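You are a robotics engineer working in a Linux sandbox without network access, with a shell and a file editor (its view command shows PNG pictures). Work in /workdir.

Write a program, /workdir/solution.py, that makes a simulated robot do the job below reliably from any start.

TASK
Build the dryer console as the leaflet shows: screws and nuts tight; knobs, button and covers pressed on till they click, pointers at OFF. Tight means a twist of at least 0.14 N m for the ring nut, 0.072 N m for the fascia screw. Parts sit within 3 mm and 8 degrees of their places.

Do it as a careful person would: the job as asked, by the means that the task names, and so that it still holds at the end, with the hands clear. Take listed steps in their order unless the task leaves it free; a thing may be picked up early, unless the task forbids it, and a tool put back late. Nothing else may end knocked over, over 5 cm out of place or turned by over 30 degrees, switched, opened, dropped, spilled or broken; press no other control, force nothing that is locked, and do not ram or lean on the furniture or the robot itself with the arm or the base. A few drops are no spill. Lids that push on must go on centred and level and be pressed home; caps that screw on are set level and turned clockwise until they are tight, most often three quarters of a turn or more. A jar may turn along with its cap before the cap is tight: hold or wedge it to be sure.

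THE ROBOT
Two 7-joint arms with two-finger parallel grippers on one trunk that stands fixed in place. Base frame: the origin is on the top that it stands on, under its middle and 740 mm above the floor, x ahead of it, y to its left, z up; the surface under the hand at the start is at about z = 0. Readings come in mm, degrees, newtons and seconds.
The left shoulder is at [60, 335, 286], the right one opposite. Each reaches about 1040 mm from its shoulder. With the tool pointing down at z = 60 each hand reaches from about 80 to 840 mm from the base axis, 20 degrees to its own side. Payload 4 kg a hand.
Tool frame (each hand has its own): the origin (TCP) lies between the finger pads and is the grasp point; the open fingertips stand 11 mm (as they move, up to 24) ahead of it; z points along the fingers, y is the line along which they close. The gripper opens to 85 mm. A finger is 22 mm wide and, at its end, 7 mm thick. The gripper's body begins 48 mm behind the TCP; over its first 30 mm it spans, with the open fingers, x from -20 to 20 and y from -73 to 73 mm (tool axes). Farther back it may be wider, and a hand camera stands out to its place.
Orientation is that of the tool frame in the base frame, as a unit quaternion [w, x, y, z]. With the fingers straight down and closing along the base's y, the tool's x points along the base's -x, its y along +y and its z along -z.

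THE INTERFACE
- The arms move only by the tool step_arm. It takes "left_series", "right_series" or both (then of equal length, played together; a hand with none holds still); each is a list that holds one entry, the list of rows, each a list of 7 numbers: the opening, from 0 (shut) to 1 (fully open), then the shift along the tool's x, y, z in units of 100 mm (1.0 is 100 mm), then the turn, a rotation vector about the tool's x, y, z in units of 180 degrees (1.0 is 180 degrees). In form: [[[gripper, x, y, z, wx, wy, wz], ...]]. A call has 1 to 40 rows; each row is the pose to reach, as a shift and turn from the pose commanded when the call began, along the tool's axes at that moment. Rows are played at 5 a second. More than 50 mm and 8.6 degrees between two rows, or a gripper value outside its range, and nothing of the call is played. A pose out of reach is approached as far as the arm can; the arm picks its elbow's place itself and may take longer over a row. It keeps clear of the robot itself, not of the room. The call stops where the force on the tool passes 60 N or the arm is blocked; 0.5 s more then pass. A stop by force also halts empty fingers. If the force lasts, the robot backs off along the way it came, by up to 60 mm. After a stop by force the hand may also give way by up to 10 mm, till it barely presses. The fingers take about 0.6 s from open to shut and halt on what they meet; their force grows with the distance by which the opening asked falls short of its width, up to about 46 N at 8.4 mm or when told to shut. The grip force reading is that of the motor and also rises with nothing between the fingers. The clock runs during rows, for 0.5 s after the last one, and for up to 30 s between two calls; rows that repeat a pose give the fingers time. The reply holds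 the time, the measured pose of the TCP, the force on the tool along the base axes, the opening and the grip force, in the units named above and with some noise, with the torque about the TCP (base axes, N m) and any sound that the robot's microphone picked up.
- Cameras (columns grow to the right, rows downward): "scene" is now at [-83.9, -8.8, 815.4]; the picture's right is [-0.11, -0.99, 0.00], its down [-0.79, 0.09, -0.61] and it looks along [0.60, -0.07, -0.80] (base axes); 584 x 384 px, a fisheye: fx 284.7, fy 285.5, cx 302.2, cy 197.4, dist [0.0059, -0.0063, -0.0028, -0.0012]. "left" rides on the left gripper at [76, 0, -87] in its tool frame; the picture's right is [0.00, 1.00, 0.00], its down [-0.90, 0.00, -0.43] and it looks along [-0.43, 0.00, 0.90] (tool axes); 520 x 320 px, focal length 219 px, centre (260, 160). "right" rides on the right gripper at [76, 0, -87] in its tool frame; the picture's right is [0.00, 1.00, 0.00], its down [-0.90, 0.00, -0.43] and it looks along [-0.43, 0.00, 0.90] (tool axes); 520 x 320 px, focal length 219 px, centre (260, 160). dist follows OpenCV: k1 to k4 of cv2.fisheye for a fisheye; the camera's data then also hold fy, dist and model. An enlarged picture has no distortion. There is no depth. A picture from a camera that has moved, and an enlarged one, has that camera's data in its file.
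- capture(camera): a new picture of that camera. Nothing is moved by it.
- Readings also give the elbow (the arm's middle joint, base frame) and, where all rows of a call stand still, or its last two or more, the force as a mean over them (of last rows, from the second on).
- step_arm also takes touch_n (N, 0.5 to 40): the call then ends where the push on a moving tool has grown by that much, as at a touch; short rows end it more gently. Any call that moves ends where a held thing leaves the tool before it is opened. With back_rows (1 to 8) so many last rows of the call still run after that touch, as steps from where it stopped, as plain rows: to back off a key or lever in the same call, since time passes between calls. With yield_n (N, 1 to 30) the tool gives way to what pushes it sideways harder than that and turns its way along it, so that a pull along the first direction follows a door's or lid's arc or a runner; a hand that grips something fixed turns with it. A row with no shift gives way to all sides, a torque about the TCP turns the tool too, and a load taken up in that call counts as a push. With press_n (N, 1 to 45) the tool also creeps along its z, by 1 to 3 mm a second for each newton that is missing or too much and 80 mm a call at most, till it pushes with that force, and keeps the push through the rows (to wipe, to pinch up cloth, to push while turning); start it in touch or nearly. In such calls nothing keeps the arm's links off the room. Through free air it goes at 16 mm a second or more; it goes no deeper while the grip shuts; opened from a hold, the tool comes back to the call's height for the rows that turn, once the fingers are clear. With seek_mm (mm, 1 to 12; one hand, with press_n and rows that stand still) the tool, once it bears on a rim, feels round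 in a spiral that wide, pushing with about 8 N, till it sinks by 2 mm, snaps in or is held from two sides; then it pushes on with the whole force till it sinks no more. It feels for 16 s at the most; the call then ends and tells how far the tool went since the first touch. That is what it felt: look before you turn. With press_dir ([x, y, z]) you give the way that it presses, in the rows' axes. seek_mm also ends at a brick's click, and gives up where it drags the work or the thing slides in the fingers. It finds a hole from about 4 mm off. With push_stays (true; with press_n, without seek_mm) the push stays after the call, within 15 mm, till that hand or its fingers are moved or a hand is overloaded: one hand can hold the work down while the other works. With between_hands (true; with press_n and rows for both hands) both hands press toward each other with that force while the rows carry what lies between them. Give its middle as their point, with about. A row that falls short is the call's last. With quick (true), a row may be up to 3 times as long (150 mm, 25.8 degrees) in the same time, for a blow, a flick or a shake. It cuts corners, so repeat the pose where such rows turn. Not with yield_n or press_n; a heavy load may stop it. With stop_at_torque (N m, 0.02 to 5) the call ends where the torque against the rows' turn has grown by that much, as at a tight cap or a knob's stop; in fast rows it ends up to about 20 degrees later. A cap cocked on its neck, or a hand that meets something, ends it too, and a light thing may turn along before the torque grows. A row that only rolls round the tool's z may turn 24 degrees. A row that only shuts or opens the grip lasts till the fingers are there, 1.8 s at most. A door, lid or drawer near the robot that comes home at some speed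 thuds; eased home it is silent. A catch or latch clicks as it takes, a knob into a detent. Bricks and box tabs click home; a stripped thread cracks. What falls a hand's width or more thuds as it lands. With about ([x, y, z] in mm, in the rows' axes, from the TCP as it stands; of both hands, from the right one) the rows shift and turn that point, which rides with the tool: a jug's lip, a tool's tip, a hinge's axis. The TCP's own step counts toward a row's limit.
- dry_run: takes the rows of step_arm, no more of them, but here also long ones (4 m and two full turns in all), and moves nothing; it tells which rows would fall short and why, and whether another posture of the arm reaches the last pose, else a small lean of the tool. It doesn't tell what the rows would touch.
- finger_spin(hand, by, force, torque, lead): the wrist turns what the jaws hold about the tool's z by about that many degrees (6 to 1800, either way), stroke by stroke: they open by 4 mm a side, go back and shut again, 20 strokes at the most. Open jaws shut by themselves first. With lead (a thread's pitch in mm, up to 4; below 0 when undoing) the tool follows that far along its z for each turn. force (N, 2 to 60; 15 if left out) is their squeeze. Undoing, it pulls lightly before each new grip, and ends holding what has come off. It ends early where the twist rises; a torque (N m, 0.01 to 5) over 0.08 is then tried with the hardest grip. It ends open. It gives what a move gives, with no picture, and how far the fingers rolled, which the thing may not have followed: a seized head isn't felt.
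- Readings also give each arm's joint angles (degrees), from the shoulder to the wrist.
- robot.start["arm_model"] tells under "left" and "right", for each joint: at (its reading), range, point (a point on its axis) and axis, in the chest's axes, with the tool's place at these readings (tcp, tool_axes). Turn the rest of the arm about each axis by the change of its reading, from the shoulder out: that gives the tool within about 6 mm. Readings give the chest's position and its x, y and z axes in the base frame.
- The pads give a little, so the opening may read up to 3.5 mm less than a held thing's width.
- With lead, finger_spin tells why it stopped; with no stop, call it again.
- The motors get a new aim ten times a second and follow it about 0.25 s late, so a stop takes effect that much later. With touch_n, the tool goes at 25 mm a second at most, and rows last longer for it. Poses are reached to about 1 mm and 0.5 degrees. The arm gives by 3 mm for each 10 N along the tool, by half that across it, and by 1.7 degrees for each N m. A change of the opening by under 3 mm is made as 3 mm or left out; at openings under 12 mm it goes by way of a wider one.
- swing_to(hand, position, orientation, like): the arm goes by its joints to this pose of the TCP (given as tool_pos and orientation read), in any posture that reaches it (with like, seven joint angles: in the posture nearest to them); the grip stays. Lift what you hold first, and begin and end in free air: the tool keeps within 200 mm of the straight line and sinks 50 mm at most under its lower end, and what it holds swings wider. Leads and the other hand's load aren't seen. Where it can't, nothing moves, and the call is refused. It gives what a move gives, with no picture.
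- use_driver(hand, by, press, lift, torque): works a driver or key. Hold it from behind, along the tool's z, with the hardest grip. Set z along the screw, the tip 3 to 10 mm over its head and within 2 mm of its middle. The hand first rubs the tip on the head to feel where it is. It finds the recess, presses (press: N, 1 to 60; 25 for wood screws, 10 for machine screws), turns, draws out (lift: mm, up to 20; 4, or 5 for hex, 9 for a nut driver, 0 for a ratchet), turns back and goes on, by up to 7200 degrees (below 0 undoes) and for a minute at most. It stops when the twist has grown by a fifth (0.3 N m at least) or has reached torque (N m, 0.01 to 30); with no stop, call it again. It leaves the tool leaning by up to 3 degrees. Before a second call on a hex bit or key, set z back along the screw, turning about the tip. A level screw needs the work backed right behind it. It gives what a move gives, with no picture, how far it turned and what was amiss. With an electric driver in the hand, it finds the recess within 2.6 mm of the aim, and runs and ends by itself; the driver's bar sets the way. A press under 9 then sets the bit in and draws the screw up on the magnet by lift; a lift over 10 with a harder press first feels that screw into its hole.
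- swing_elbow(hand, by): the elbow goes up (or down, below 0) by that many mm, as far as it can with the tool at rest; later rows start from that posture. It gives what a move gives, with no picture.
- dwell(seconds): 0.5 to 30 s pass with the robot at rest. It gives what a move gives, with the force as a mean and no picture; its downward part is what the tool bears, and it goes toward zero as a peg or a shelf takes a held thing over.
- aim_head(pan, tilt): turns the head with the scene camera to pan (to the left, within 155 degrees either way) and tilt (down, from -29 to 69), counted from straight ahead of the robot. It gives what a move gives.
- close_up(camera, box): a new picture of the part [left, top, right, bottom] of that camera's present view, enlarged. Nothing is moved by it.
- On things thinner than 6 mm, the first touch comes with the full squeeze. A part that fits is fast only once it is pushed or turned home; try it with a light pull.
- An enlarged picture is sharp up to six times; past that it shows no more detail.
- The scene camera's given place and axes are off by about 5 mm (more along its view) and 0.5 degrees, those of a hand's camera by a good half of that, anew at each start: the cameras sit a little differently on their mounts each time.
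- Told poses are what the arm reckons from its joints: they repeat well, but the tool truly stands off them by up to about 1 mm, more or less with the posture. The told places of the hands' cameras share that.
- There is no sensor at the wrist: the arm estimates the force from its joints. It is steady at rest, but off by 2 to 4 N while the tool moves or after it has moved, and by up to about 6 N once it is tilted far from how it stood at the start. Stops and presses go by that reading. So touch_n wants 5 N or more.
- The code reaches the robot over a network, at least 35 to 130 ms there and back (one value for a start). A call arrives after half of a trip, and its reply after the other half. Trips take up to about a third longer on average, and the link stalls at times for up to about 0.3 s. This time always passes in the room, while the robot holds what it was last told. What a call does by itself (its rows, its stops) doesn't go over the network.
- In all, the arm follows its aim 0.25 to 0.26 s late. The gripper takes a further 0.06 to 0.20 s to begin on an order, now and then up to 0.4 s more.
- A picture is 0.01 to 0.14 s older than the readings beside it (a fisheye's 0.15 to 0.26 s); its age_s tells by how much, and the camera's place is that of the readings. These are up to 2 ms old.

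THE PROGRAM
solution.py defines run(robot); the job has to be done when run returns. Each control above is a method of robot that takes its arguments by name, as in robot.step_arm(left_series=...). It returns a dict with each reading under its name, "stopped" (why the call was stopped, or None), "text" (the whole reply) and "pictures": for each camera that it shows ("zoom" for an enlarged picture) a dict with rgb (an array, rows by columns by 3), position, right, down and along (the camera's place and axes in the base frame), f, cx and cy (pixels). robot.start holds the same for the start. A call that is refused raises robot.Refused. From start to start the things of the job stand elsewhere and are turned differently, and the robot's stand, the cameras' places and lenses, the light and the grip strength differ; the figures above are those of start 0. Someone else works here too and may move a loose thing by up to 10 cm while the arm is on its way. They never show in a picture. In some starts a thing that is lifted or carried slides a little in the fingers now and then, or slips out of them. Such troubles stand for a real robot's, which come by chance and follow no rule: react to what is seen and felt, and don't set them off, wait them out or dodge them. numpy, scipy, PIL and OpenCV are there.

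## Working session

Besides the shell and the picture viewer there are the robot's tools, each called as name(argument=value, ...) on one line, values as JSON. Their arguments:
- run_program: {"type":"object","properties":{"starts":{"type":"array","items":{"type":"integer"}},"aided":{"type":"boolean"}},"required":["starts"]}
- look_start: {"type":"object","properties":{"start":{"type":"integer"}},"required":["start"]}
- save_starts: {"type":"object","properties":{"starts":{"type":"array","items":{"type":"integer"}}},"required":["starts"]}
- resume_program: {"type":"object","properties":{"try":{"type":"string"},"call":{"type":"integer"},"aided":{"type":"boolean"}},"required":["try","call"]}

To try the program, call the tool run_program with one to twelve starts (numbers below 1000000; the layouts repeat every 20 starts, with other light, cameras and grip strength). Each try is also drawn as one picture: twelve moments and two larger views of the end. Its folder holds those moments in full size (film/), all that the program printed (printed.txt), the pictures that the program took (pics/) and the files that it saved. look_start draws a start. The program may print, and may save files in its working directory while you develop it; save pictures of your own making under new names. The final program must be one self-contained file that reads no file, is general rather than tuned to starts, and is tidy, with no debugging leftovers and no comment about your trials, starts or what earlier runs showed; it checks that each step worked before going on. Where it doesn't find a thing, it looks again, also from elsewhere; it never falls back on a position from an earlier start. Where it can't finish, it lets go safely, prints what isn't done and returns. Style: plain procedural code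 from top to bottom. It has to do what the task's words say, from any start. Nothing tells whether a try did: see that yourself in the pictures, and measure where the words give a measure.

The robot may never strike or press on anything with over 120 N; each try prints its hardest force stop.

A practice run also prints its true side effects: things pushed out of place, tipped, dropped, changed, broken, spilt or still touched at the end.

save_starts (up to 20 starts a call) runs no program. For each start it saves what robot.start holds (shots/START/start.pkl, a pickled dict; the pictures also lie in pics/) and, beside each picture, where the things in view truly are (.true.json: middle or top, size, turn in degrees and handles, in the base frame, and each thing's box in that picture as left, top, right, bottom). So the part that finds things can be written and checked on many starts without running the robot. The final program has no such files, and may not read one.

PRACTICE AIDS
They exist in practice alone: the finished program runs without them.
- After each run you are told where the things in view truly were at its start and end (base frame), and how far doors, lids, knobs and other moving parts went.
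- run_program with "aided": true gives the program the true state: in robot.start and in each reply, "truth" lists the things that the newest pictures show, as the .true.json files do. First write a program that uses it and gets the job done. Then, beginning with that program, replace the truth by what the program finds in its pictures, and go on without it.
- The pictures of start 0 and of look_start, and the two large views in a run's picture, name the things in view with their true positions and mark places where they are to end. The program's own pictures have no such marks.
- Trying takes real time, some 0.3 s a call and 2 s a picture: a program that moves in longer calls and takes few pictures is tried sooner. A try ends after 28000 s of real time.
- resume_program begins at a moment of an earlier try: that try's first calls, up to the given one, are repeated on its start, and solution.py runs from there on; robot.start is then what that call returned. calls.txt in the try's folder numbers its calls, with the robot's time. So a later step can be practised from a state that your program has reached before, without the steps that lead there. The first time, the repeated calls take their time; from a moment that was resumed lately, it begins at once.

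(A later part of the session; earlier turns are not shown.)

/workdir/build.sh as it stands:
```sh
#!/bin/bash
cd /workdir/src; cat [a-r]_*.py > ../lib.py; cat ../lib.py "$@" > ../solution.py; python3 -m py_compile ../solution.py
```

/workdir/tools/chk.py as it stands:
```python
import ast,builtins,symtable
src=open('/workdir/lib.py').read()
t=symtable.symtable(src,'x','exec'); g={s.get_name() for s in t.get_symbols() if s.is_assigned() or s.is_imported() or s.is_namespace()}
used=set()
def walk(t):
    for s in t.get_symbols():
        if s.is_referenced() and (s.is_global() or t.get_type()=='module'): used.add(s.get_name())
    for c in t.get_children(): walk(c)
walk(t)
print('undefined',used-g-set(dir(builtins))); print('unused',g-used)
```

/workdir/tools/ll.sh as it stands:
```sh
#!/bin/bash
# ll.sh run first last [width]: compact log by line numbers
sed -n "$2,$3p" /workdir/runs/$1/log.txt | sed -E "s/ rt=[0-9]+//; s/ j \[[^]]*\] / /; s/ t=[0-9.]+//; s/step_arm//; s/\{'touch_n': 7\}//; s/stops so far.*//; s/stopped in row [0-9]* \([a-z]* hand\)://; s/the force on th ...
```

```bash
cd /workdir && cat src/t_drop.py src/t_stress.py; grep -h "slipped" runs/0{3[2-9],41}*/printed.txt | sort | uniq -c; for r in 73 74; do n=$(grep -n "MISHAP it slipped" runs/041_start$r/log.txt | head -1 | cut -d: -f1); tools/ll.sh 041_start$r $((n-5)) $((n+6)) 170 | grep -v SURVEY; done
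```

```text
def drop(robot, hand, goal, rng, lo=.15, hi=1.):
    path = path_through(hand, [tool(hand), at_least(tool(hand), 115), at_least(goal, 115), goal])[:40]
    path = [t for t in path if abs(t[3] - path[0][3]) < 140]
    k = int(rng.uniform(lo, hi) * len(path))
    back = inverse(tool(hand)); path = (path + path[-1:] * 2)[:k + 3]
    try: play(robot, hand, [back @ hand_pose(t[:3], t[3], t[4:]) for t in path], [0.] * k + [min(85., opening(hand) + 4)] * 3)
    except Mishap: pass
    say("DROPPED at", tool(hand)[:3, 3].round(), k)
_DROPS, _RNG = [], []
_line_up0 = line_up
def line_up(robot, hand, name, held, target, mouth):
    if not _RNG:
        _RNG.append(np.random.default_rng(int(abs(MOUNT["left"]["true"][:3, 3]).sum() * 1000)))
        p = np.array([1, 1, 1, 2, 2, 2, 4, 2, 2, 1, 1, 1, 2, 1.3, 1.3, 1.3, 1.5, 1.5])
        _DROPS.extend(_RNG[0].choice(18, 2, replace=False, p=p / p.sum()).tolist()); print("drops at", sorted(_DROPS))
    if len(FITTED) in _DROPS and STEPS[len(FITTED)][0] == name:
        _DROPS.remove(len(FITTED))
        goal = raised(PLACE["housing"] @ target @ inverse(held), mouth + 24)
        if lies_over(goal): goal = at_ease(hand, at_least(goal, 150)[:3, 3])
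        other, side = "right" if hand == "left" else "left", -SIDE[hand]
        across = max(side * carry(goal, [[0, 0, 0], [0, 0, -WRIST_TO_TCP]])[:, 1])
        if side * tool(other)[1, 3] - across < 300:
            travel(robot, other, hand_pose((470, side * np.clip(across + 400, 400, 750), 240), 180))
        if room_beside_leaflet(hand, [tool(hand), at_least(tool(hand), 115), at_least(goal, 115), goal], 40) > 10:
            drop(robot, hand, goal, _RNG[0]); set_grip(robot, hand, 0)
            raise Mishap("FORCED DROP")
    return _line_up0(robot, hand, name, held, target, mouth)
_survey1 = survey
_n_surveys = [0]
def survey(robot, hand, x, y, **k):
    _n_surveys[0] += 1
    if _n_surveys[0] > 32 or _time.time() - _R[0].t0 > 6500: raise Trouble("DEV TIMEOUT")
    _survey1(robot, hand, x, y, **k)
      7 control knob: it slipped from the fingers; trying again
      2 fascia screw: it slipped from the fingers; trying again
      1 fascia: it slipped from the fingers; trying again
      1 heat switch: it slipped from the fingers; trying again
      3 signal switch: it slipped from the fingers; trying again
      1 timer switch: it slipped from the fingers; trying again
177 travel<line_up r 4 [528.9, -248.9, 90.1] F [-1.1, 0.5, 0.6] w 48.6 0.0 
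 fit v048 fascia q=0.15 [ 528.5 -249.9 71.1 -4.6 4.9 87.4] 
 fit v048 fascia q=0.14 [ 528.8 -248.9 61.9 1.3 -1.5 87.6] W
 fit v048 fascia q=0.24 [ 529.2 -246.4 63.3 0.5 -0.8 87.9] W
179 feel_down<line_up r 1 [528.8, -248.9, 90.2] F [-0.8, 0.9, 0.1] w 0.0 32.6 STOP the held thing left the tool; the commanded pose is now the measured one
!! MISHAP it slipped from the fingers
== step 7 screw call 186
 plan right w 20.7 lean -8 hand [330. 21. 26. 228. -6. 5.] target [-212. 0. 28. 0. 0. 140.] 0.0s
187 travel<approach r 11 [332.5, 25.5, 70.0] F [-0.7, 1.1, -0.1] w 21.1 0.1 
 fit v043 housing q=0.83 [ 504.1 -261.8 -0.1 0.1 0.1 95.9] 
 fit v044 fascia q=0.81 [ 503.5 -260.7 32.9 0.1 0.1 96.1] 
 fit v044 fascia q=0.81 [ 503.6 -260.7 32.9 0.1 0.1 96.1] W
233 lower<stand_screw l 1 [485.6, -32.5, 64.7] F [6.2, -4.1, 2.1] w 8.9 48.2 
234 feel_down<lower l 1 [485.6, -31.5, 56.8] F [4.9, -3.9, 2.8] w 0.0 39.0 STOP the held thing left the tool; the commanded pose is now the measured one
!! MISHAP it slipped from the fingers
237 stand_up<travel l 1 [485.2, -31.7, 150.3] F [5.5, -2.6, 0.9] w 0.0 39.2 
238 swing<stand_up swing_to l [485.4, -32.2, 150.2] F [4.2, -1.7, 1.4] w 0.0 39.5 
239 swing<stand_up swing_to l [485.2, -31.9, 150.7] F [3.0, -2.4, -0.1] w 0.0 38.9 
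240 swing<stand_up swing_to l [485.6, -31.8, 150.5] F [5.1, 1.2, 1.5] w 0.0 39.4 
```

```bash
cd /workdir && ./build.sh z_dev.py t_drop.py t_stress.py && python3 tools/chk.py | head; cp -r src old/src042
```

```text
undefined set()
unused {'run', 'ANYHOW', 'BY_ITS_SHANK'}
```

run_program(starts=[78,79,80,81,82,83,84,85,86,87,88,92])

```text
start 78: the program ran to its end; ended at 1336 s after 620 calls; force stops 0; side effects: none; picture: runs/042_start78/film.png
truly, at the start (base frame, mm): console housing middle [500.0, -158.0, 17.0], turned 87.0 degrees; timer switch middle [572.0, -549.0, 32.0], turned 89.0 degrees; heat switch middle [500.0, -549.0, 32.0], turned 89.0 degrees; signal switch middle [644.0, -550.0, 32.0], turned 89.0 degrees; buzzer middle [648.0, -465.0, 17.0], turned 89.0 degrees; time display middle [573.0, -464.0, 21.0], turned 89.0 degrees; start switch middle [504.0, -464.0, 26.0], turned 89.0 degrees; console fascia middle [648.0, -141.0, 19.0], turned 97.0 degrees; ring nut middle [656.0, 198.0, 8.0], turned 90.0 degrees; control knob middle [656.0, 141.0, 17.0], turned 90.0 degrees; ring nut middle [590.0, 197.0, 8.0], turned 90.0 degrees; control knob middle [590.0, 140.0, 17.0], turned 90.0 degrees; ring nut middle [524.0, 197.0, 8.0], turned 90.0 degrees; control knob middle [524.0, 140.0, 17.0], turned 90.0 degrees; start button middle [434.0, 164.0, 11.0], turned 19.0 degrees; end cover middle [414.0, -545.0, 15.0], turned 89.0 degrees
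truly, at the end (base frame, mm): console housing middle [497.0, -157.0, 17.0], turned 87.0 degrees; time display middle [500.0, -49.0, 22.0], turned 87.0 degrees; console fascia middle [496.0, -157.0, 36.0], turned 87.0 degrees; control knob middle [493.0, -239.0, 53.0], turned 87.0 degrees; control knob middle [489.0, -312.0, 53.0], turned 89.0 degrees; control knob middle [497.0, -166.0, 53.0], turned 89.0 degrees; start button middle [506.0, 10.0, 47.0], turned 30.0 degrees; end cover middle [508.0, 55.0, 37.0], turned 87.0 degrees; end cover middle [486.0, -369.0, 37.0], turned 86.0 degrees; knob tray middle [531.0, 200.0, 9.0], turned 90.0 degrees; console screwdriver middle [551.0, 258.0, 19.0], turned -180.0 degrees; fascia rest middle [648.0, -141.0, 8.0], turned 97.0 degrees; switch tray middle [523.0, -504.0, 6.0], turned 89.0 degrees; dryer console leaflet middle [252.0, -176.0, 133.0], turned 90.0 degrees; teal towel middle [354.0, 426.0, 20.0], its own corners [[433.0, 442.0, 3.0], [328.0, 350.0, 4.0], [219.0, 451.0, 3.0], [418.0, 525.0, 5.0]], 31% lying open
drops at [10, 17]
ring nut: FORCED DROP; trying again
end cover: FORCED DROP; trying again
end cover: it isn't where it was; trying again
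end cover: it isn't where it was; trying again
end cover: it isn't where it was; trying again
The console is built.

start 79: the program ran to its end; ended at 2371 s after 1131 calls; force stops 0; side effects: none; picture: runs/042_start79/film.png
truly, at the start (base frame, mm): console housing middle [473.0, -119.0, 17.0], turned 98.0 degrees; timer switch middle [656.0, -501.0, 32.0], turned 93.0 degrees; heat switch middle [584.0, -505.0, 32.0], turned 93.0 degrees; signal switch middle [728.0, -498.0, 32.0], turned 93.0 degrees; buzzer middle [727.0, -413.0, 17.0], turned 93.0 degrees; time display middle [652.0, -416.0, 21.0], turned 93.0 degrees; start switch middle [583.0, -420.0, 26.0], turned 93.0 degrees; console fascia middle [618.0, -75.0, 19.0], turned 96.0 degrees; ring nut middle [636.0, 270.0, 8.0], turned 93.0 degrees; control knob middle [639.0, 213.0, 17.0], turned 93.0 degrees; ring nut middle [570.0, 266.0, 8.0], turned 93.0 degrees; control knob middle [573.0, 209.0, 17.0], turned 93.0 degrees; ring nut middle [504.0, 262.0, 8.0], turned 93.0 degrees; control knob middle [507.0, 205.0, 17.0], turned 93.0 degrees; start button middle [444.0, 204.0, 11.0], turned 93.0 degrees; fascia screw middle [444.0, 245.0, 8.0], turned 150.0 degrees
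truly, at the end (base frame, mm): console housing middle [472.0, -117.0, 17.0], turned 97.0 degrees; time display middle [455.0, -11.0, 22.0], turned 97.0 degrees; console fascia middle [471.0, -116.0, 36.0], turned 97.0 degrees; control knob middle [473.0, -126.0, 53.0], turned 96.0 degrees; control knob middle [491.0, -271.0, 53.0], turned 98.0 degrees; control knob middle [482.0, -199.0, 53.0], turned 97.0 degrees; start button middle [452.0, 49.0, 47.0], turned 147.0 degrees; end cover middle [498.0, -328.0, 37.0], turned 97.0 degrees; end cover middle [547.0, 225.0, 44.0], turned 149.0 degrees; knob tray middle [511.0, 266.0, 9.0], turned 93.0 degrees; console screwdriver middle [528.0, 325.0, 19.0], turned -177.0 degrees; switch tray middle [605.0, -462.0, 6.0], turned 92.0 degrees; fascia rest middle [618.0, -75.0, 8.0], turned 96.0 degrees; dryer console leaflet middle [277.0, -187.0, 133.0], turned 89.0 degrees; teal towel middle [331.0, 443.0, 20.0], its own corners [[408.0, 467.0, 3.0], [311.0, 366.0, 4.0], [194.0, 457.0, 3.0], [386.0, 547.0, 5.0]], 31% lying open; yellow t-shirt middle [196.0, -623.0, 2.0], its own corners (two of the hem, then the upper outer ends) [[387.0, -744.0, 2.0], [367.0, -475.0, 5.0], [92.0, -421.0, 3.0], [124.0, -838.0, 3.0]], the middle of its top edge [35.0, -635.0, 2.0], 100% lying open
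drops at [14, 17]
control knob: FORCED DROP; trying again
control knob: the fingers came down on something; trying again
control knob: the fingers came down on something; trying again
control knob: the right arm can't swing round there; trying again
control knob: the right arm can't swing round there; trying again
control knob: the right arm can't swing round there; trying again
control knob: the right arm can't swing round there; trying again
control knob: no grip on it is free; trying again
control knob: no grip on it is free; trying again
control knob: it isn't where it was; trying again
end cover: FORCED DROP; trying again
end cover: it hasn't clicked on; trying again
end cover: the right arm can't swing round there; trying again
end cover: the left arm can't swing round there; trying again
end cover: the right arm can't swing round there; trying again
Stopped: DEV TIMEOUT. Not fitted: 1 end cover.

start 80: the program ran to its end; ended at 559 s after 319 calls; force stops 0; side effects: none; picture: runs/042_start80/film.png
truly, at the start (base frame, mm): console housing middle [508.0, -134.0, 17.0], turned 99.0 degrees; timer switch middle [632.0, -508.0, 32.0], turned 96.0 degrees; heat switch middle [560.0, -515.0, 32.0], turned 96.0 degrees; signal switch middle [704.0, -500.0, 32.0], turned 96.0 degrees; buzzer middle [697.0, -415.0, 17.0], turned 96.0 degrees; time display middle [623.0, -423.0, 21.0], turned 96.0 degrees; start switch middle [554.0, -431.0, 26.0], turned 96.0 degrees; console fascia middle [673.0, -126.0, 19.0], turned 93.0 degrees; ring nut middle [628.0, 233.0, 8.0], turned 95.0 degrees; control knob middle [632.0, 177.0, 17.0], turned 95.0 degrees; ring nut middle [562.0, 228.0, 8.0], turned 95.0 degrees; control knob middle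 [566.0, 171.0, 17.0], turned 95.0 degrees; ring nut middle [496.0, 223.0, 8.0], turned 95.0 degrees; control knob middle [501.0, 166.0, 17.0], turned 95.0 degrees; start button middle [412.0, 203.0, 11.0], turned 38.0 degrees; end cover middle [475.0, -522.0, 15.0], turned 96.0 degrees
truly, at the end (base frame, mm): console housing middle [508.0, -134.0, 17.0], turned 99.0 degrees; timer switch middle [529.0, -287.0, 33.0], turned 99.0 degrees; heat switch middle [518.0, -215.0, 33.0], turned 99.0 degrees; signal switch middle [506.0, -143.0, 33.0], turned 99.0 degrees; buzzer middle [500.0, -86.0, 18.0], turned 106.0 degrees; time display middle [488.0, -27.0, 22.0], turned 99.0 degrees; start switch middle [481.0, 32.0, 27.0], turned 98.0 degrees; console fascia middle [575.0, -130.0, 6.0], turned 99.0 degrees; ring nut middle [628.0, 233.0, 8.0], turned 95.0 degrees; control knob middle [632.0, 177.0, 17.0], turned 95.0 degrees; ring nut middle [562.0, 228.0, 8.0], turned 95.0 degrees; control knob middle [566.0, 171.0, 17.0], turned 95.0 degrees; ring nut middle [496.0, 223.0, 8.0], turned 95.0 degrees; control knob middle [501.0, 166.0, 17.0], turned 95.0 degrees; start button middle [412.0, 203.0, 11.0], turned 38.0 degrees; end cover middle [475.0, -522.0, 15.0], turned 96.0 degrees
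drops at [6, 7]
fascia: FORCED DROP; trying again
fascia: no grip on it is free; trying again
fascia: no grip on it is free; trying again
fascia: no grip on it is free; trying again
fascia: no grip on it is free; trying again
fascia: no grip on it is free; trying again
fascia: no grip on it is free; trying again
fascia: no grip on it is free; trying again
fascia: no grip on it is free; trying again
Stopped: DEV TIMEOUT. Not fitted: 1 fascia, 2 fascia screw, 3 ring nut, 1 start button, 3 control knob, 2 end cover.

start 81: the program ran to its end; ended at 1507 s after 719 calls; force stops 0; side effects: none; picture: runs/042_start81/film.png
truly, at the start (base frame, mm): console housing middle [502.0, -161.0, 17.0], turned 89.0 degrees; timer switch middle [593.0, -564.0, 32.0], turned 90.0 degrees; heat switch middle [521.0, -564.0, 32.0], turned 90.0 degrees; signal switch middle [665.0, -564.0, 32.0], turned 90.0 degrees; buzzer middle [668.0, -479.0, 17.0], turned 90.0 degrees; time display middle [593.0, -479.0, 21.0], turned 90.0 degrees; start switch middle [524.0, -479.0, 26.0], turned 90.0 degrees; console fascia middle [640.0, -166.0, 19.0], turned 80.0 degrees; control knob middle [686.0, 167.0, 17.0], turned 91.0 degrees; control knob middle [620.0, 166.0, 17.0], turned 91.0 degrees; ring nut middle [553.0, 222.0, 8.0], turned 91.0 degrees; control knob middle [554.0, 165.0, 17.0], turned 91.0 degrees; start button middle [445.0, 158.0, 11.0], turned -141.0 degrees; fascia screw middle [322.0, 61.0, 4.0], turned -164.0 degrees; end cover middle [435.0, -561.0, 15.0], turned 90.0 degrees; fascia screw middle [352.0, 134.0, 4.0], turned 111.0 degrees
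truly, at the end (base frame, mm): console housing middle [498.0, -156.0, 17.0], turned 89.0 degrees; timer switch middle [491.0, -311.0, 33.0], turned 89.0 degrees; heat switch middle [493.0, -238.0, 33.0], turned 89.0 degrees; signal switch middle [495.0, -165.0, 33.0], turned 87.0 degrees; time display middle [497.0, -49.0, 22.0], turned 89.0 degrees; console fascia middle [497.0, -155.0, 36.0], turned 89.0 degrees; ring nut middle [494.0, -311.0, 42.0], turned 58.0 degrees; control knob middle [496.0, -238.0, 53.0], turned 89.0 degrees; ring nut middle [496.0, -238.0, 42.0], turned 57.0 degrees; control knob middle [498.0, -165.0, 53.0], turned 89.0 degrees; ring nut middle [498.0, -165.0, 42.0], turned 110.0 degrees; control knob middle [494.0, -311.0, 53.0], turned 90.0 degrees; start button middle [502.0, 11.0, 47.0], turned -83.0 degrees; end cover middle [503.0, 55.0, 37.0], turned 89.0 degrees; fascia screw middle [493.0, -368.0, 35.0], turned 52.0 degrees; end cover middle [493.0, -368.0, 37.0], turned -91.0 degrees
drops at [7, 13]
fascia screw: FORCED DROP; trying again
control knob: FORCED DROP; trying again
control knob: the left arm can't swing round there; trying again
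control knob: the right arm can't swing round there; trying again
control knob: the left arm can't swing round there; trying again
The console is built.

start 82: the program ran to its end; ended at 1204 s after 574 calls; force stops 0; side effects: none; picture: runs/042_start82/film.png
truly, at the start (base frame, mm): console housing middle [460.0, -232.0, 17.0], turned 83.0 degrees; timer switch middle [586.0, -636.0, 32.0], turned 88.0 degrees; heat switch middle [514.0, -634.0, 32.0], turned 88.0 degrees; signal switch middle [658.0, -638.0, 32.0], turned 88.0 degrees; buzzer middle [664.0, -553.0, 17.0], turned 88.0 degrees; time display middle [589.0, -551.0, 21.0], turned 88.0 degrees; start switch middle [520.0, -549.0, 26.0], turned 88.0 degrees; console fascia middle [601.0, -232.0, 19.0], turned 88.0 degrees; ring nut middle [656.0, 127.0, 8.0], turned 92.0 degrees; control knob middle [658.0, 70.0, 17.0], turned 92.0 degrees; ring nut middle [590.0, 124.0, 8.0], turned 92.0 degrees; control knob middle [592.0, 67.0, 17.0], turned 92.0 degrees; ring nut middle [524.0, 122.0, 8.0], turned 92.0 degrees; control knob middle [526.0, 65.0, 17.0], turned 92.0 degrees; start button middle [442.0, 99.0, 11.0], turned -178.0 degrees; fascia screw middle [287.0, 9.0, 4.0], turned -177.0 degrees
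truly, at the end (base frame, mm): console housing middle [450.0, -233.0, 17.0], turned 81.0 degrees; time display middle [464.0, -126.0, 22.0], turned 81.0 degrees; console fascia middle [449.0, -233.0, 36.0], turned 81.0 degrees; ring nut middle [425.0, -386.0, 42.0], turned 53.0 degrees; control knob middle [448.0, -242.0, 53.0], turned 82.0 degrees; ring nut middle [448.0, -242.0, 42.0], turned 31.0 degrees; control knob middle [425.0, -386.0, 53.0], turned 81.0 degrees; ring nut middle [437.0, -314.0, 42.0], turned 21.0 degrees; control knob middle [437.0, -314.0, 53.0], turned 82.0 degrees; start button middle [477.0, -67.0, 47.0], turned -157.0 degrees; end cover middle [483.0, -23.0, 37.0], turned 82.0 degrees; knob tray middle [531.0, 125.0, 9.0], turned 92.0 degrees; console screwdriver middle [549.0, 184.0, 19.0], turned -178.0 degrees; fascia rest middle [601.0, -232.0, 8.0], turned 88.0 degrees; teal towel middle [339.0, 338.0, 20.0], its own corners [[419.0, 356.0, 3.0], [315.0, 262.0, 4.0], [204.0, 361.0, 3.0], [402.0, 438.0, 5.0]], 31% lying open; dryer console leaflet middle [236.0, -323.0, 133.0], turned 92.0 degrees
drops at [2, 14]
signal switch: FORCED DROP; trying again
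time display: it isn't where it was; trying again
control knob: FORCED DROP; trying again
The console is built.

start 83: the program ran to its end; ended at 1245 s after 596 calls; force stops 0; side effects: none; picture: runs/042_start83/film.png
truly, at the start (base frame, mm): console housing middle [455.0, -302.0, 17.0], turned 88.0 degrees; timer switch middle [580.0, -703.0, 32.0], turned 89.0 degrees; heat switch middle [508.0, -702.0, 32.0], turned 89.0 degrees; signal switch middle [652.0, -704.0, 32.0], turned 89.0 degrees; buzzer middle [656.0, -619.0, 17.0], turned 89.0 degrees; time display middle [581.0, -618.0, 21.0], turned 89.0 degrees; start switch middle [512.0, -617.0, 26.0], turned 89.0 degrees; console fascia middle [589.0, -308.0, 19.0], turned 80.0 degrees; ring nut middle [682.0, 68.0, 8.0], turned 96.0 degrees; control knob middle [688.0, 12.0, 17.0], turned 96.0 degrees; ring nut middle [616.0, 61.0, 8.0], turned 96.0 degrees; control knob middle [622.0, 5.0, 17.0], turned 96.0 degrees; ring nut middle [551.0, 54.0, 8.0], turned 96.0 degrees; control knob middle [557.0, -2.0, 17.0], turned 96.0 degrees; start button middle [456.0, 45.0, 11.0], turned -177.0 degrees; fascia screw middle [424.0, 76.0, 8.0], turned -75.0 degrees
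truly, at the end (base frame, mm): console housing middle [454.0, -298.0, 17.0], turned 87.0 degrees; heat switch middle [446.0, -380.0, 33.0], turned 87.0 degrees; signal switch middle [450.0, -307.0, 33.0], turned 86.0 degrees; time display middle [456.0, -190.0, 22.0], turned 87.0 degrees; console fascia middle [453.0, -297.0, 36.0], turned 87.0 degrees; control knob middle [450.0, -380.0, 53.0], turned 87.0 degrees; ring nut middle [449.0, -380.0, 42.0], turned 37.0 degrees; control knob middle [453.0, -307.0, 53.0], turned 88.0 degrees; ring nut middle [446.0, -453.0, 42.0], turned 50.0 degrees; control knob middle [446.0, -453.0, 53.0], turned 88.0 degrees; start button middle [462.0, -130.0, 47.0], turned 135.0 degrees; end cover middle [464.0, -87.0, 37.0], turned 87.0 degrees; knob tray middle [557.0, 58.0, 9.0], turned 96.0 degrees; console screwdriver middle [571.0, 118.0, 19.0], turned -174.0 degrees; teal towel middle [381.0, 276.0, 20.0], its own corners [[461.0, 290.0, 3.0], [353.0, 201.0, 4.0], [247.0, 305.0, 3.0], [449.0, 373.0, 5.0]], 31% lying open; fascia rest middle [589.0, -308.0, 8.0], turned 80.0 degrees
drops at [2, 8]
signal switch: FORCED DROP; trying again
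The console is built.

start 84: the program ran to its end; ended at 1340 s after 683 calls; force stops 0; side effects: none; picture: runs/042_start84/film.png
truly, at the start (base frame, mm): console housing middle [470.0, -258.0, 17.0], turned 80.0 degrees; timer switch middle [590.0, -651.0, 32.0], turned 90.0 degrees; heat switch middle [518.0, -651.0, 32.0], turned 90.0 degrees; signal switch middle [662.0, -651.0, 32.0], turned 90.0 degrees; buzzer middle [664.0, -566.0, 17.0], turned 90.0 degrees; time display middle [589.0, -566.0, 21.0], turned 90.0 degrees; start switch middle [520.0, -566.0, 26.0], turned 90.0 degrees; console fascia middle [671.0, -253.0, 19.0], turned 98.0 degrees; ring nut middle [671.0, 91.0, 8.0], turned 88.0 degrees; control knob middle [669.0, 34.0, 17.0], turned 88.0 degrees; ring nut middle [605.0, 93.0, 8.0], turned 88.0 degrees; control knob middle [603.0, 36.0, 17.0], turned 88.0 degrees; ring nut middle [539.0, 96.0, 8.0], turned 88.0 degrees; control knob middle [537.0, 39.0, 17.0], turned 88.0 degrees; start button middle [472.0, 59.0, 11.0], turned -81.0 degrees; fascia screw middle [475.0, 95.0, 8.0], turned -60.0 degrees
truly, at the end (base frame, mm): console housing middle [467.0, -256.0, 17.0], turned 80.0 degrees; time display middle [483.0, -149.0, 22.0], turned 80.0 degrees; console fascia middle [466.0, -255.0, 36.0], turned 80.0 degrees; ring nut middle [439.0, -409.0, 42.0], turned 54.0 degrees; control knob middle [452.0, -337.0, 53.0], turned 78.0 degrees; ring nut middle [465.0, -265.0, 42.0], turned 17.0 degrees; control knob middle [465.0, -265.0, 53.0], turned 82.0 degrees; ring nut middle [452.0, -337.0, 42.0], turned 26.0 degrees; control knob middle [439.0, -408.0, 53.0], turned 79.0 degrees; start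 button middle [497.0, -91.0, 47.0], turned -137.0 degrees; fascia screw middle [429.0, -465.0, 35.0], turned -117.0 degrees; end cover middle [505.0, -47.0, 37.0], turned 80.0 degrees; knob tray middle [546.0, 99.0, 9.0], turned 88.0 degrees; console screwdriver middle [568.0, 156.0, 19.0], turned 178.0 degrees; teal towel middle [371.0, 315.0, 20.0], its own corners [[450.0, 333.0, 3.0], [346.0, 240.0, 4.0], [235.0, 339.0, 3.0], [434.0, 415.0, 5.0]], 31% lying open; fascia rest middle [671.0, -253.0, 8.0], turned 98.0 degrees
drops at [5, 13]
start switch: FORCED DROP; trying again
control knob: FORCED DROP; trying again
end cover: it slipped from the fingers; trying again
The console is built.

start 85: the program ran to its end; ended at 1410 s after 675 calls; force stops 0; side effects: none; picture: runs/042_start85/film.png
truly, at the start (base frame, mm): console housing middle [530.0, -213.0, 17.0], turned 85.0 degrees; timer switch middle [563.0, -616.0, 32.0], turned 88.0 degrees; heat switch middle [491.0, -614.0, 32.0], turned 88.0 degrees; signal switch middle [635.0, -618.0, 32.0], turned 88.0 degrees; buzzer middle [641.0, -533.0, 17.0], turned 88.0 degrees; time display middle [566.0, -531.0, 21.0], turned 88.0 degrees; start switch middle [497.0, -529.0, 26.0], turned 88.0 degrees; console fascia middle [652.0, -243.0, 19.0], turned 81.0 degrees; ring nut middle [704.0, 146.0, 8.0], turned 90.0 degrees; control knob middle [704.0, 89.0, 17.0], turned 90.0 degrees; ring nut middle [638.0, 145.0, 8.0], turned 90.0 degrees; control knob middle [638.0, 88.0, 17.0], turned 90.0 degrees; ring nut middle [572.0, 145.0, 8.0], turned 90.0 degrees; control knob middle [572.0, 88.0, 17.0], turned 90.0 degrees; start button middle [488.0, 153.0, 11.0], turned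 59.0 degrees; fascia screw middle [477.0, 83.0, 8.0], turned 0.0 degrees
truly, at the end (base frame, mm): console housing middle [527.0, -217.0, 17.0], turned 85.0 degrees; time display middle [533.0, -110.0, 22.0], turned 85.0 degrees; console fascia middle [526.0, -217.0, 36.0], turned 85.0 degrees; ring nut middle [512.0, -372.0, 42.0], turned 76.0 degrees; control knob middle [519.0, -299.0, 53.0], turned 85.0 degrees; ring nut middle [519.0, -299.0, 42.0], turned 75.0 degrees; control knob middle [512.0, -372.0, 53.0], turned 84.0 degrees; ring nut middle [526.0, -226.0, 42.0], turned -48.0 degrees; control knob middle [526.0, -226.0, 53.0], turned 85.0 degrees; start button middle [542.0, -51.0, 47.0], turned 78.0 degrees; fascia screw middle [546.0, -6.0, 35.0], turned -174.0 degrees; end cover middle [546.0, -6.0, 37.0], turned 84.0 degrees; knob tray middle [579.0, 148.0, 9.0], turned 90.0 degrees; teal towel middle [399.0, 363.0, 20.0], its own corners [[480.0, 375.0, 3.0], [369.0, 289.0, 4.0], [266.0, 396.0, 3.0], [469.0, 458.0, 5.0]], 31% lying open; console screwdriver middle [598.0, 206.0, 19.0], turned -180.0 degrees; fascia rest middle [652.0, -243.0, 8.0], turned 81.0 degrees
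drops at [11, 14]
fascia screw: it slipped from the fingers; trying again
ring nut: FORCED DROP; trying again
control knob: FORCED DROP; trying again
end cover: the fingers didn't close on it; trying again
end cover: it isn't where it was; trying again
The console is built.

start 86: the program ran to its end; ended at 1539 s after 770 calls; force stops 0; side effects: none; picture: runs/042_start86/film.png
truly, at the start (base frame, mm): console housing middle [503.0, -254.0, 17.0], turned 92.0 degrees; timer switch middle [599.0, -660.0, 32.0], turned 91.0 degrees; heat switch middle [527.0, -661.0, 32.0], turned 91.0 degrees; signal switch middle [671.0, -659.0, 32.0], turned 91.0 degrees; buzzer middle [673.0, -574.0, 17.0], turned 91.0 degrees; time display middle [598.0, -575.0, 21.0], turned 91.0 degrees; start switch middle [529.0, -575.0, 26.0], turned 91.0 degrees; console fascia middle [660.0, -247.0, 19.0], turned 97.0 degrees; ring nut middle [636.0, 119.0, 8.0], turned 89.0 degrees; control knob middle [635.0, 63.0, 17.0], turned 89.0 degrees; ring nut middle [570.0, 121.0, 8.0], turned 89.0 degrees; control knob middle [569.0, 64.0, 17.0], turned 89.0 degrees; ring nut middle [504.0, 122.0, 8.0], turned 89.0 degrees; control knob middle [503.0, 65.0, 17.0], turned 89.0 degrees; start button middle [440.0, 69.0, 11.0], turned 89.0 degrees; fascia screw middle [415.0, -43.0, 4.0], turned -37.0 degrees
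truly, at the end (base frame, mm): console housing middle [501.0, -252.0, 17.0], turned 92.0 degrees; signal switch middle [498.0, -261.0, 33.0], turned 91.0 degrees; time display middle [494.0, -145.0, 22.0], turned 92.0 degrees; start switch middle [495.0, -84.0, 27.0], turned 92.0 degrees; console fascia middle [500.0, -251.0, 36.0], turned 92.0 degrees; control knob middle [504.0, -334.0, 53.0], turned 92.0 degrees; ring nut middle [501.0, -261.0, 42.0], turned -30.0 degrees; control knob middle [507.0, -407.0, 53.0], turned 93.0 degrees; control knob middle [501.0, -261.0, 53.0], turned 93.0 degrees; start button middle [495.0, -84.0, 47.0], turned 32.0 degrees; end cover middle [493.0, -41.0, 37.0], turned 92.0 degrees; knob tray middle [511.0, 125.0, 9.0], turned 89.0 degrees; console screwdriver middle [532.0, 183.0, 19.0], turned 179.0 degrees; fascia rest middle [660.0, -247.0, 8.0], turned 98.0 degrees; teal towel middle [340.0, 308.0, 20.0], its own corners [[419.0, 329.0, 3.0], [318.0, 232.0, 4.0], [204.0, 327.0, 3.0], [400.0, 410.0, 5.0]], 31% lying open; dryer console leaflet middle [242.0, -284.0, 133.0], turned 93.0 degrees
drops at [6, 15]
fascia: FORCED DROP; trying again
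ring nut: no grip on it is free; trying again
control knob: FORCED DROP; trying again
The console is built.

start 87: the program ran to its end; ended at 800 s after 843 calls; force stops 0; side effects: none; picture: runs/042_start87/film.png
truly, at the start (base frame, mm): console housing middle [466.0, -126.0, 17.0], turned 87.0 degrees; timer switch middle [596.0, -512.0, 32.0], turned 93.0 degrees; heat switch middle [524.0, -516.0, 32.0], turned 93.0 degrees; signal switch middle [668.0, -508.0, 32.0], turned 93.0 degrees; buzzer middle [666.0, -423.0, 17.0], turned 93.0 degrees; time display middle [591.0, -427.0, 21.0], turned 93.0 degrees; start switch middle [522.0, -431.0, 26.0], turned 93.0 degrees; console fascia middle [613.0, -123.0, 19.0], turned 96.0 degrees; ring nut middle [640.0, 249.0, 8.0], turned 89.0 degrees; control knob middle [639.0, 192.0, 17.0], turned 89.0 degrees; ring nut middle [574.0, 251.0, 8.0], turned 89.0 degrees; control knob middle [573.0, 194.0, 17.0], turned 89.0 degrees; ring nut middle [508.0, 252.0, 8.0], turned 89.0 degrees; control knob middle [507.0, 195.0, 17.0], turned 89.0 degrees; start button middle [434.0, 259.0, 11.0], turned 94.0 degrees; fascia screw middle [436.0, 204.0, 8.0], turned -132.0 degrees
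truly, at the end (base frame, mm): console housing middle [466.0, -126.0, 17.0], turned 87.0 degrees; heat switch middle [458.0, -208.0, 33.0], turned 87.0 degrees; signal switch middle [462.0, -135.0, 33.0], turned 87.0 degrees; time display middle [469.0, -18.0, 22.0], turned 87.0 degrees; start switch middle [475.0, 41.0, 27.0], turned 87.0 degrees; console fascia middle [465.0, -125.0, 36.0], turned 87.0 degrees; ring nut middle [640.0, 249.0, 8.0], turned 89.0 degrees; control knob middle [639.0, 192.0, 17.0], turned 89.0 degrees; ring nut middle [574.0, 251.0, 8.0], turned 89.0 degrees; control knob middle [573.0, 194.0, 17.0], turned 89.0 degrees; ring nut middle [508.0, 252.0, 8.0], turned 89.0 degrees; control knob middle [507.0, 195.0, 17.0], turned 89.0 degrees; start button middle [434.0, 259.0, 11.0], turned 94.0 degrees; end cover middle [438.0, -518.0, 15.0], turned 93.0 degrees; end cover middle [384.0, -436.0, 13.0], turned 58.0 degrees; console screwdriver middle [536.0, 313.0, 19.0], turned 179.0 degrees
drops at [7, 14]
fascia screw: FORCED DROP; trying again
fascia screw: the fingers came down on something; trying again
fascia screw: the fingers came down on something; trying again
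fascia screw: the fingers came down on something; trying again
fascia screw: the fingers came down on something; trying again
fascia screw: the fingers came down on something; trying again
Stopped: DEV TIMEOUT. Not fitted: 1 fascia screw, 3 ring nut, 1 start button, 3 control knob, 2 end cover.

start 88: the program ran to its end; ended at 2301 s after 465 calls; force stops 0; side effects: none; picture: runs/042_start88/film.png
truly, at the start (base frame, mm): console housing middle [498.0, -133.0, 17.0], turned 91.0 degrees; timer switch middle [594.0, -521.0, 32.0], turned 93.0 degrees; heat switch middle [522.0, -524.0, 32.0], turned 93.0 degrees; signal switch middle [666.0, -518.0, 32.0], turned 93.0 degrees; buzzer middle [665.0, -433.0, 17.0], turned 93.0 degrees; time display middle [590.0, -436.0, 21.0], turned 93.0 degrees; start switch middle [521.0, -439.0, 26.0], turned 93.0 degrees; console fascia middle [644.0, -132.0, 19.0], turned 92.0 degrees; ring nut middle [617.0, 260.0, 8.0], turned 95.0 degrees; control knob middle [622.0, 203.0, 17.0], turned 95.0 degrees; ring nut middle [551.0, 255.0, 8.0], turned 95.0 degrees; control knob middle [556.0, 198.0, 17.0], turned 95.0 degrees; ring nut middle [485.0, 249.0, 8.0], turned 95.0 degrees; control knob middle [490.0, 192.0, 17.0], turned 95.0 degrees; start button middle [378.0, 166.0, 11.0], turned 108.0 degrees; fascia screw middle [383.0, 98.0, 4.0], turned 50.0 degrees
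truly, at the end (base frame, mm): console housing middle [498.0, -133.0, 17.0], turned 91.0 degrees; timer switch middle [499.0, -288.0, 33.0], turned 92.0 degrees; heat switch middle [497.0, -215.0, 33.0], turned 91.0 degrees; signal switch middle [495.0, -142.0, 33.0], turned 92.0 degrees; buzzer middle [497.0, -85.0, 18.0], turned -55.0 degrees; time display middle [500.0, -13.0, 31.0], turned -88.0 degrees; start switch middle [521.0, -439.0, 26.0], turned 93.0 degrees; console fascia middle [645.0, -132.0, 19.0], turned 92.0 degrees; control knob middle [622.0, 203.0, 17.0], turned 95.0 degrees; ring nut middle [551.0, 255.0, 8.0], turned 95.0 degrees; control knob middle [556.0, 198.0, 17.0], turned 95.0 degrees; ring nut middle [485.0, 249.0, 8.0], turned 95.0 degrees; control knob middle [490.0, 192.0, 17.0], turned 95.0 degrees; start button middle [378.0, 166.0, 11.0], turned 108.0 degrees; end cover middle [436.0, -525.0, 15.0], turned 93.0 degrees; end cover middle [410.0, -423.0, 13.0], turned -88.0 degrees
drops at [3, 4]
heat switch: it isn't where it was; trying again
buzzer: FORCED DROP; trying again
time display: FORCED DROP; trying again
time display: it isn't where it was; trying again
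Stopped: DEV TIMEOUT. Not fitted: 1 time display, 1 start switch, 1 fascia, 2 fascia screw, 3 ring nut, 1 start button, 3 control knob, 2 end cover.

start 92: the program ran to its end; ended at 1312 s after 487 calls; force stops 0; side effects: none; picture: runs/042_start92/film.png
truly, at the start (base frame, mm): console housing middle [536.0, -218.0, 17.0], turned 100.0 degrees; timer switch middle [653.0, -593.0, 32.0], turned 96.0 degrees; heat switch middle [581.0, -601.0, 32.0], turned 96.0 degrees; signal switch middle [724.0, -585.0, 32.0], turned 96.0 degrees; buzzer middle [718.0, -501.0, 17.0], turned 96.0 degrees; time display middle [643.0, -509.0, 21.0], turned 96.0 degrees; start switch middle [575.0, -517.0, 26.0], turned 96.0 degrees; console fascia middle [671.0, -200.0, 19.0], turned 98.0 degrees; ring nut middle [656.0, 154.0, 8.0], turned 99.0 degrees; control knob middle [665.0, 97.0, 17.0], turned 99.0 degrees; ring nut middle [591.0, 143.0, 8.0], turned 99.0 degrees; control knob middle [600.0, 87.0, 17.0], turned 99.0 degrees; ring nut middle [526.0, 133.0, 8.0], turned 99.0 degrees; control knob middle [535.0, 76.0, 17.0], turned 99.0 degrees; start button middle [435.0, 55.0, 11.0], turned 147.0 degrees; end cover middle [495.0, -608.0, 15.0], turned 96.0 degrees
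truly, at the end (base frame, mm): console housing middle [536.0, -218.0, 17.0], turned 100.0 degrees; timer switch middle [558.0, -371.0, 33.0], turned 100.0 degrees; heat switch middle [546.0, -299.0, 33.0], turned 100.0 degrees; signal switch middle [534.0, -228.0, 33.0], turned 100.0 degrees; buzzer middle [528.0, -170.0, 18.0], turned 114.0 degrees; time display middle [515.0, -112.0, 22.0], turned 99.0 degrees; start switch middle [535.0, -194.0, 20.0], turned 100.0 degrees; console fascia middle [671.0, -200.0, 19.0], turned 98.0 degrees; ring nut middle [526.0, 133.0, 8.0], turned 99.0 degrees; control knob middle [535.0, 76.0, 17.0], turned 99.0 degrees; start button middle [435.0, 55.0, 11.0], turned 147.0 degrees; end cover middle [495.0, -608.0, 15.0], turned 96.0 degrees; fascia screw middle [387.0, 131.0, 8.0], turned 52.0 degrees; end cover middle [453.0, -477.0, 13.0], turned 25.0 degrees; switch tray middle [598.0, -554.0, 6.0], turned 96.0 degrees; knob tray middle [532.0, 137.0, 9.0], turned 99.0 degrees
drops at [5, 11]
start switch: it isn't where it was; trying again
start switch: FORCED DROP; trying again
start switch: no grip on it is free; trying again
start switch: it isn't where it was; trying again
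start switch: no grip on it is free; trying again
start switch: it isn't where it was; trying again
start switch: it isn't where it was; trying again
start switch: it isn't where it was; trying again
start switch: it isn't where it was; trying again
start switch: it isn't where it was; trying again
start switch: it isn't where it was; trying again
start switch: it isn't where it was; trying again
start switch: it isn't where it was; trying again
start switch: it isn't where it was; trying again
Stopped: DEV TIMEOUT. Not fitted: 1 start switch, 1 fascia, 2 fascia screw, 3 ring nut, 1 start button, 3 control knob, 2 end cover.
```

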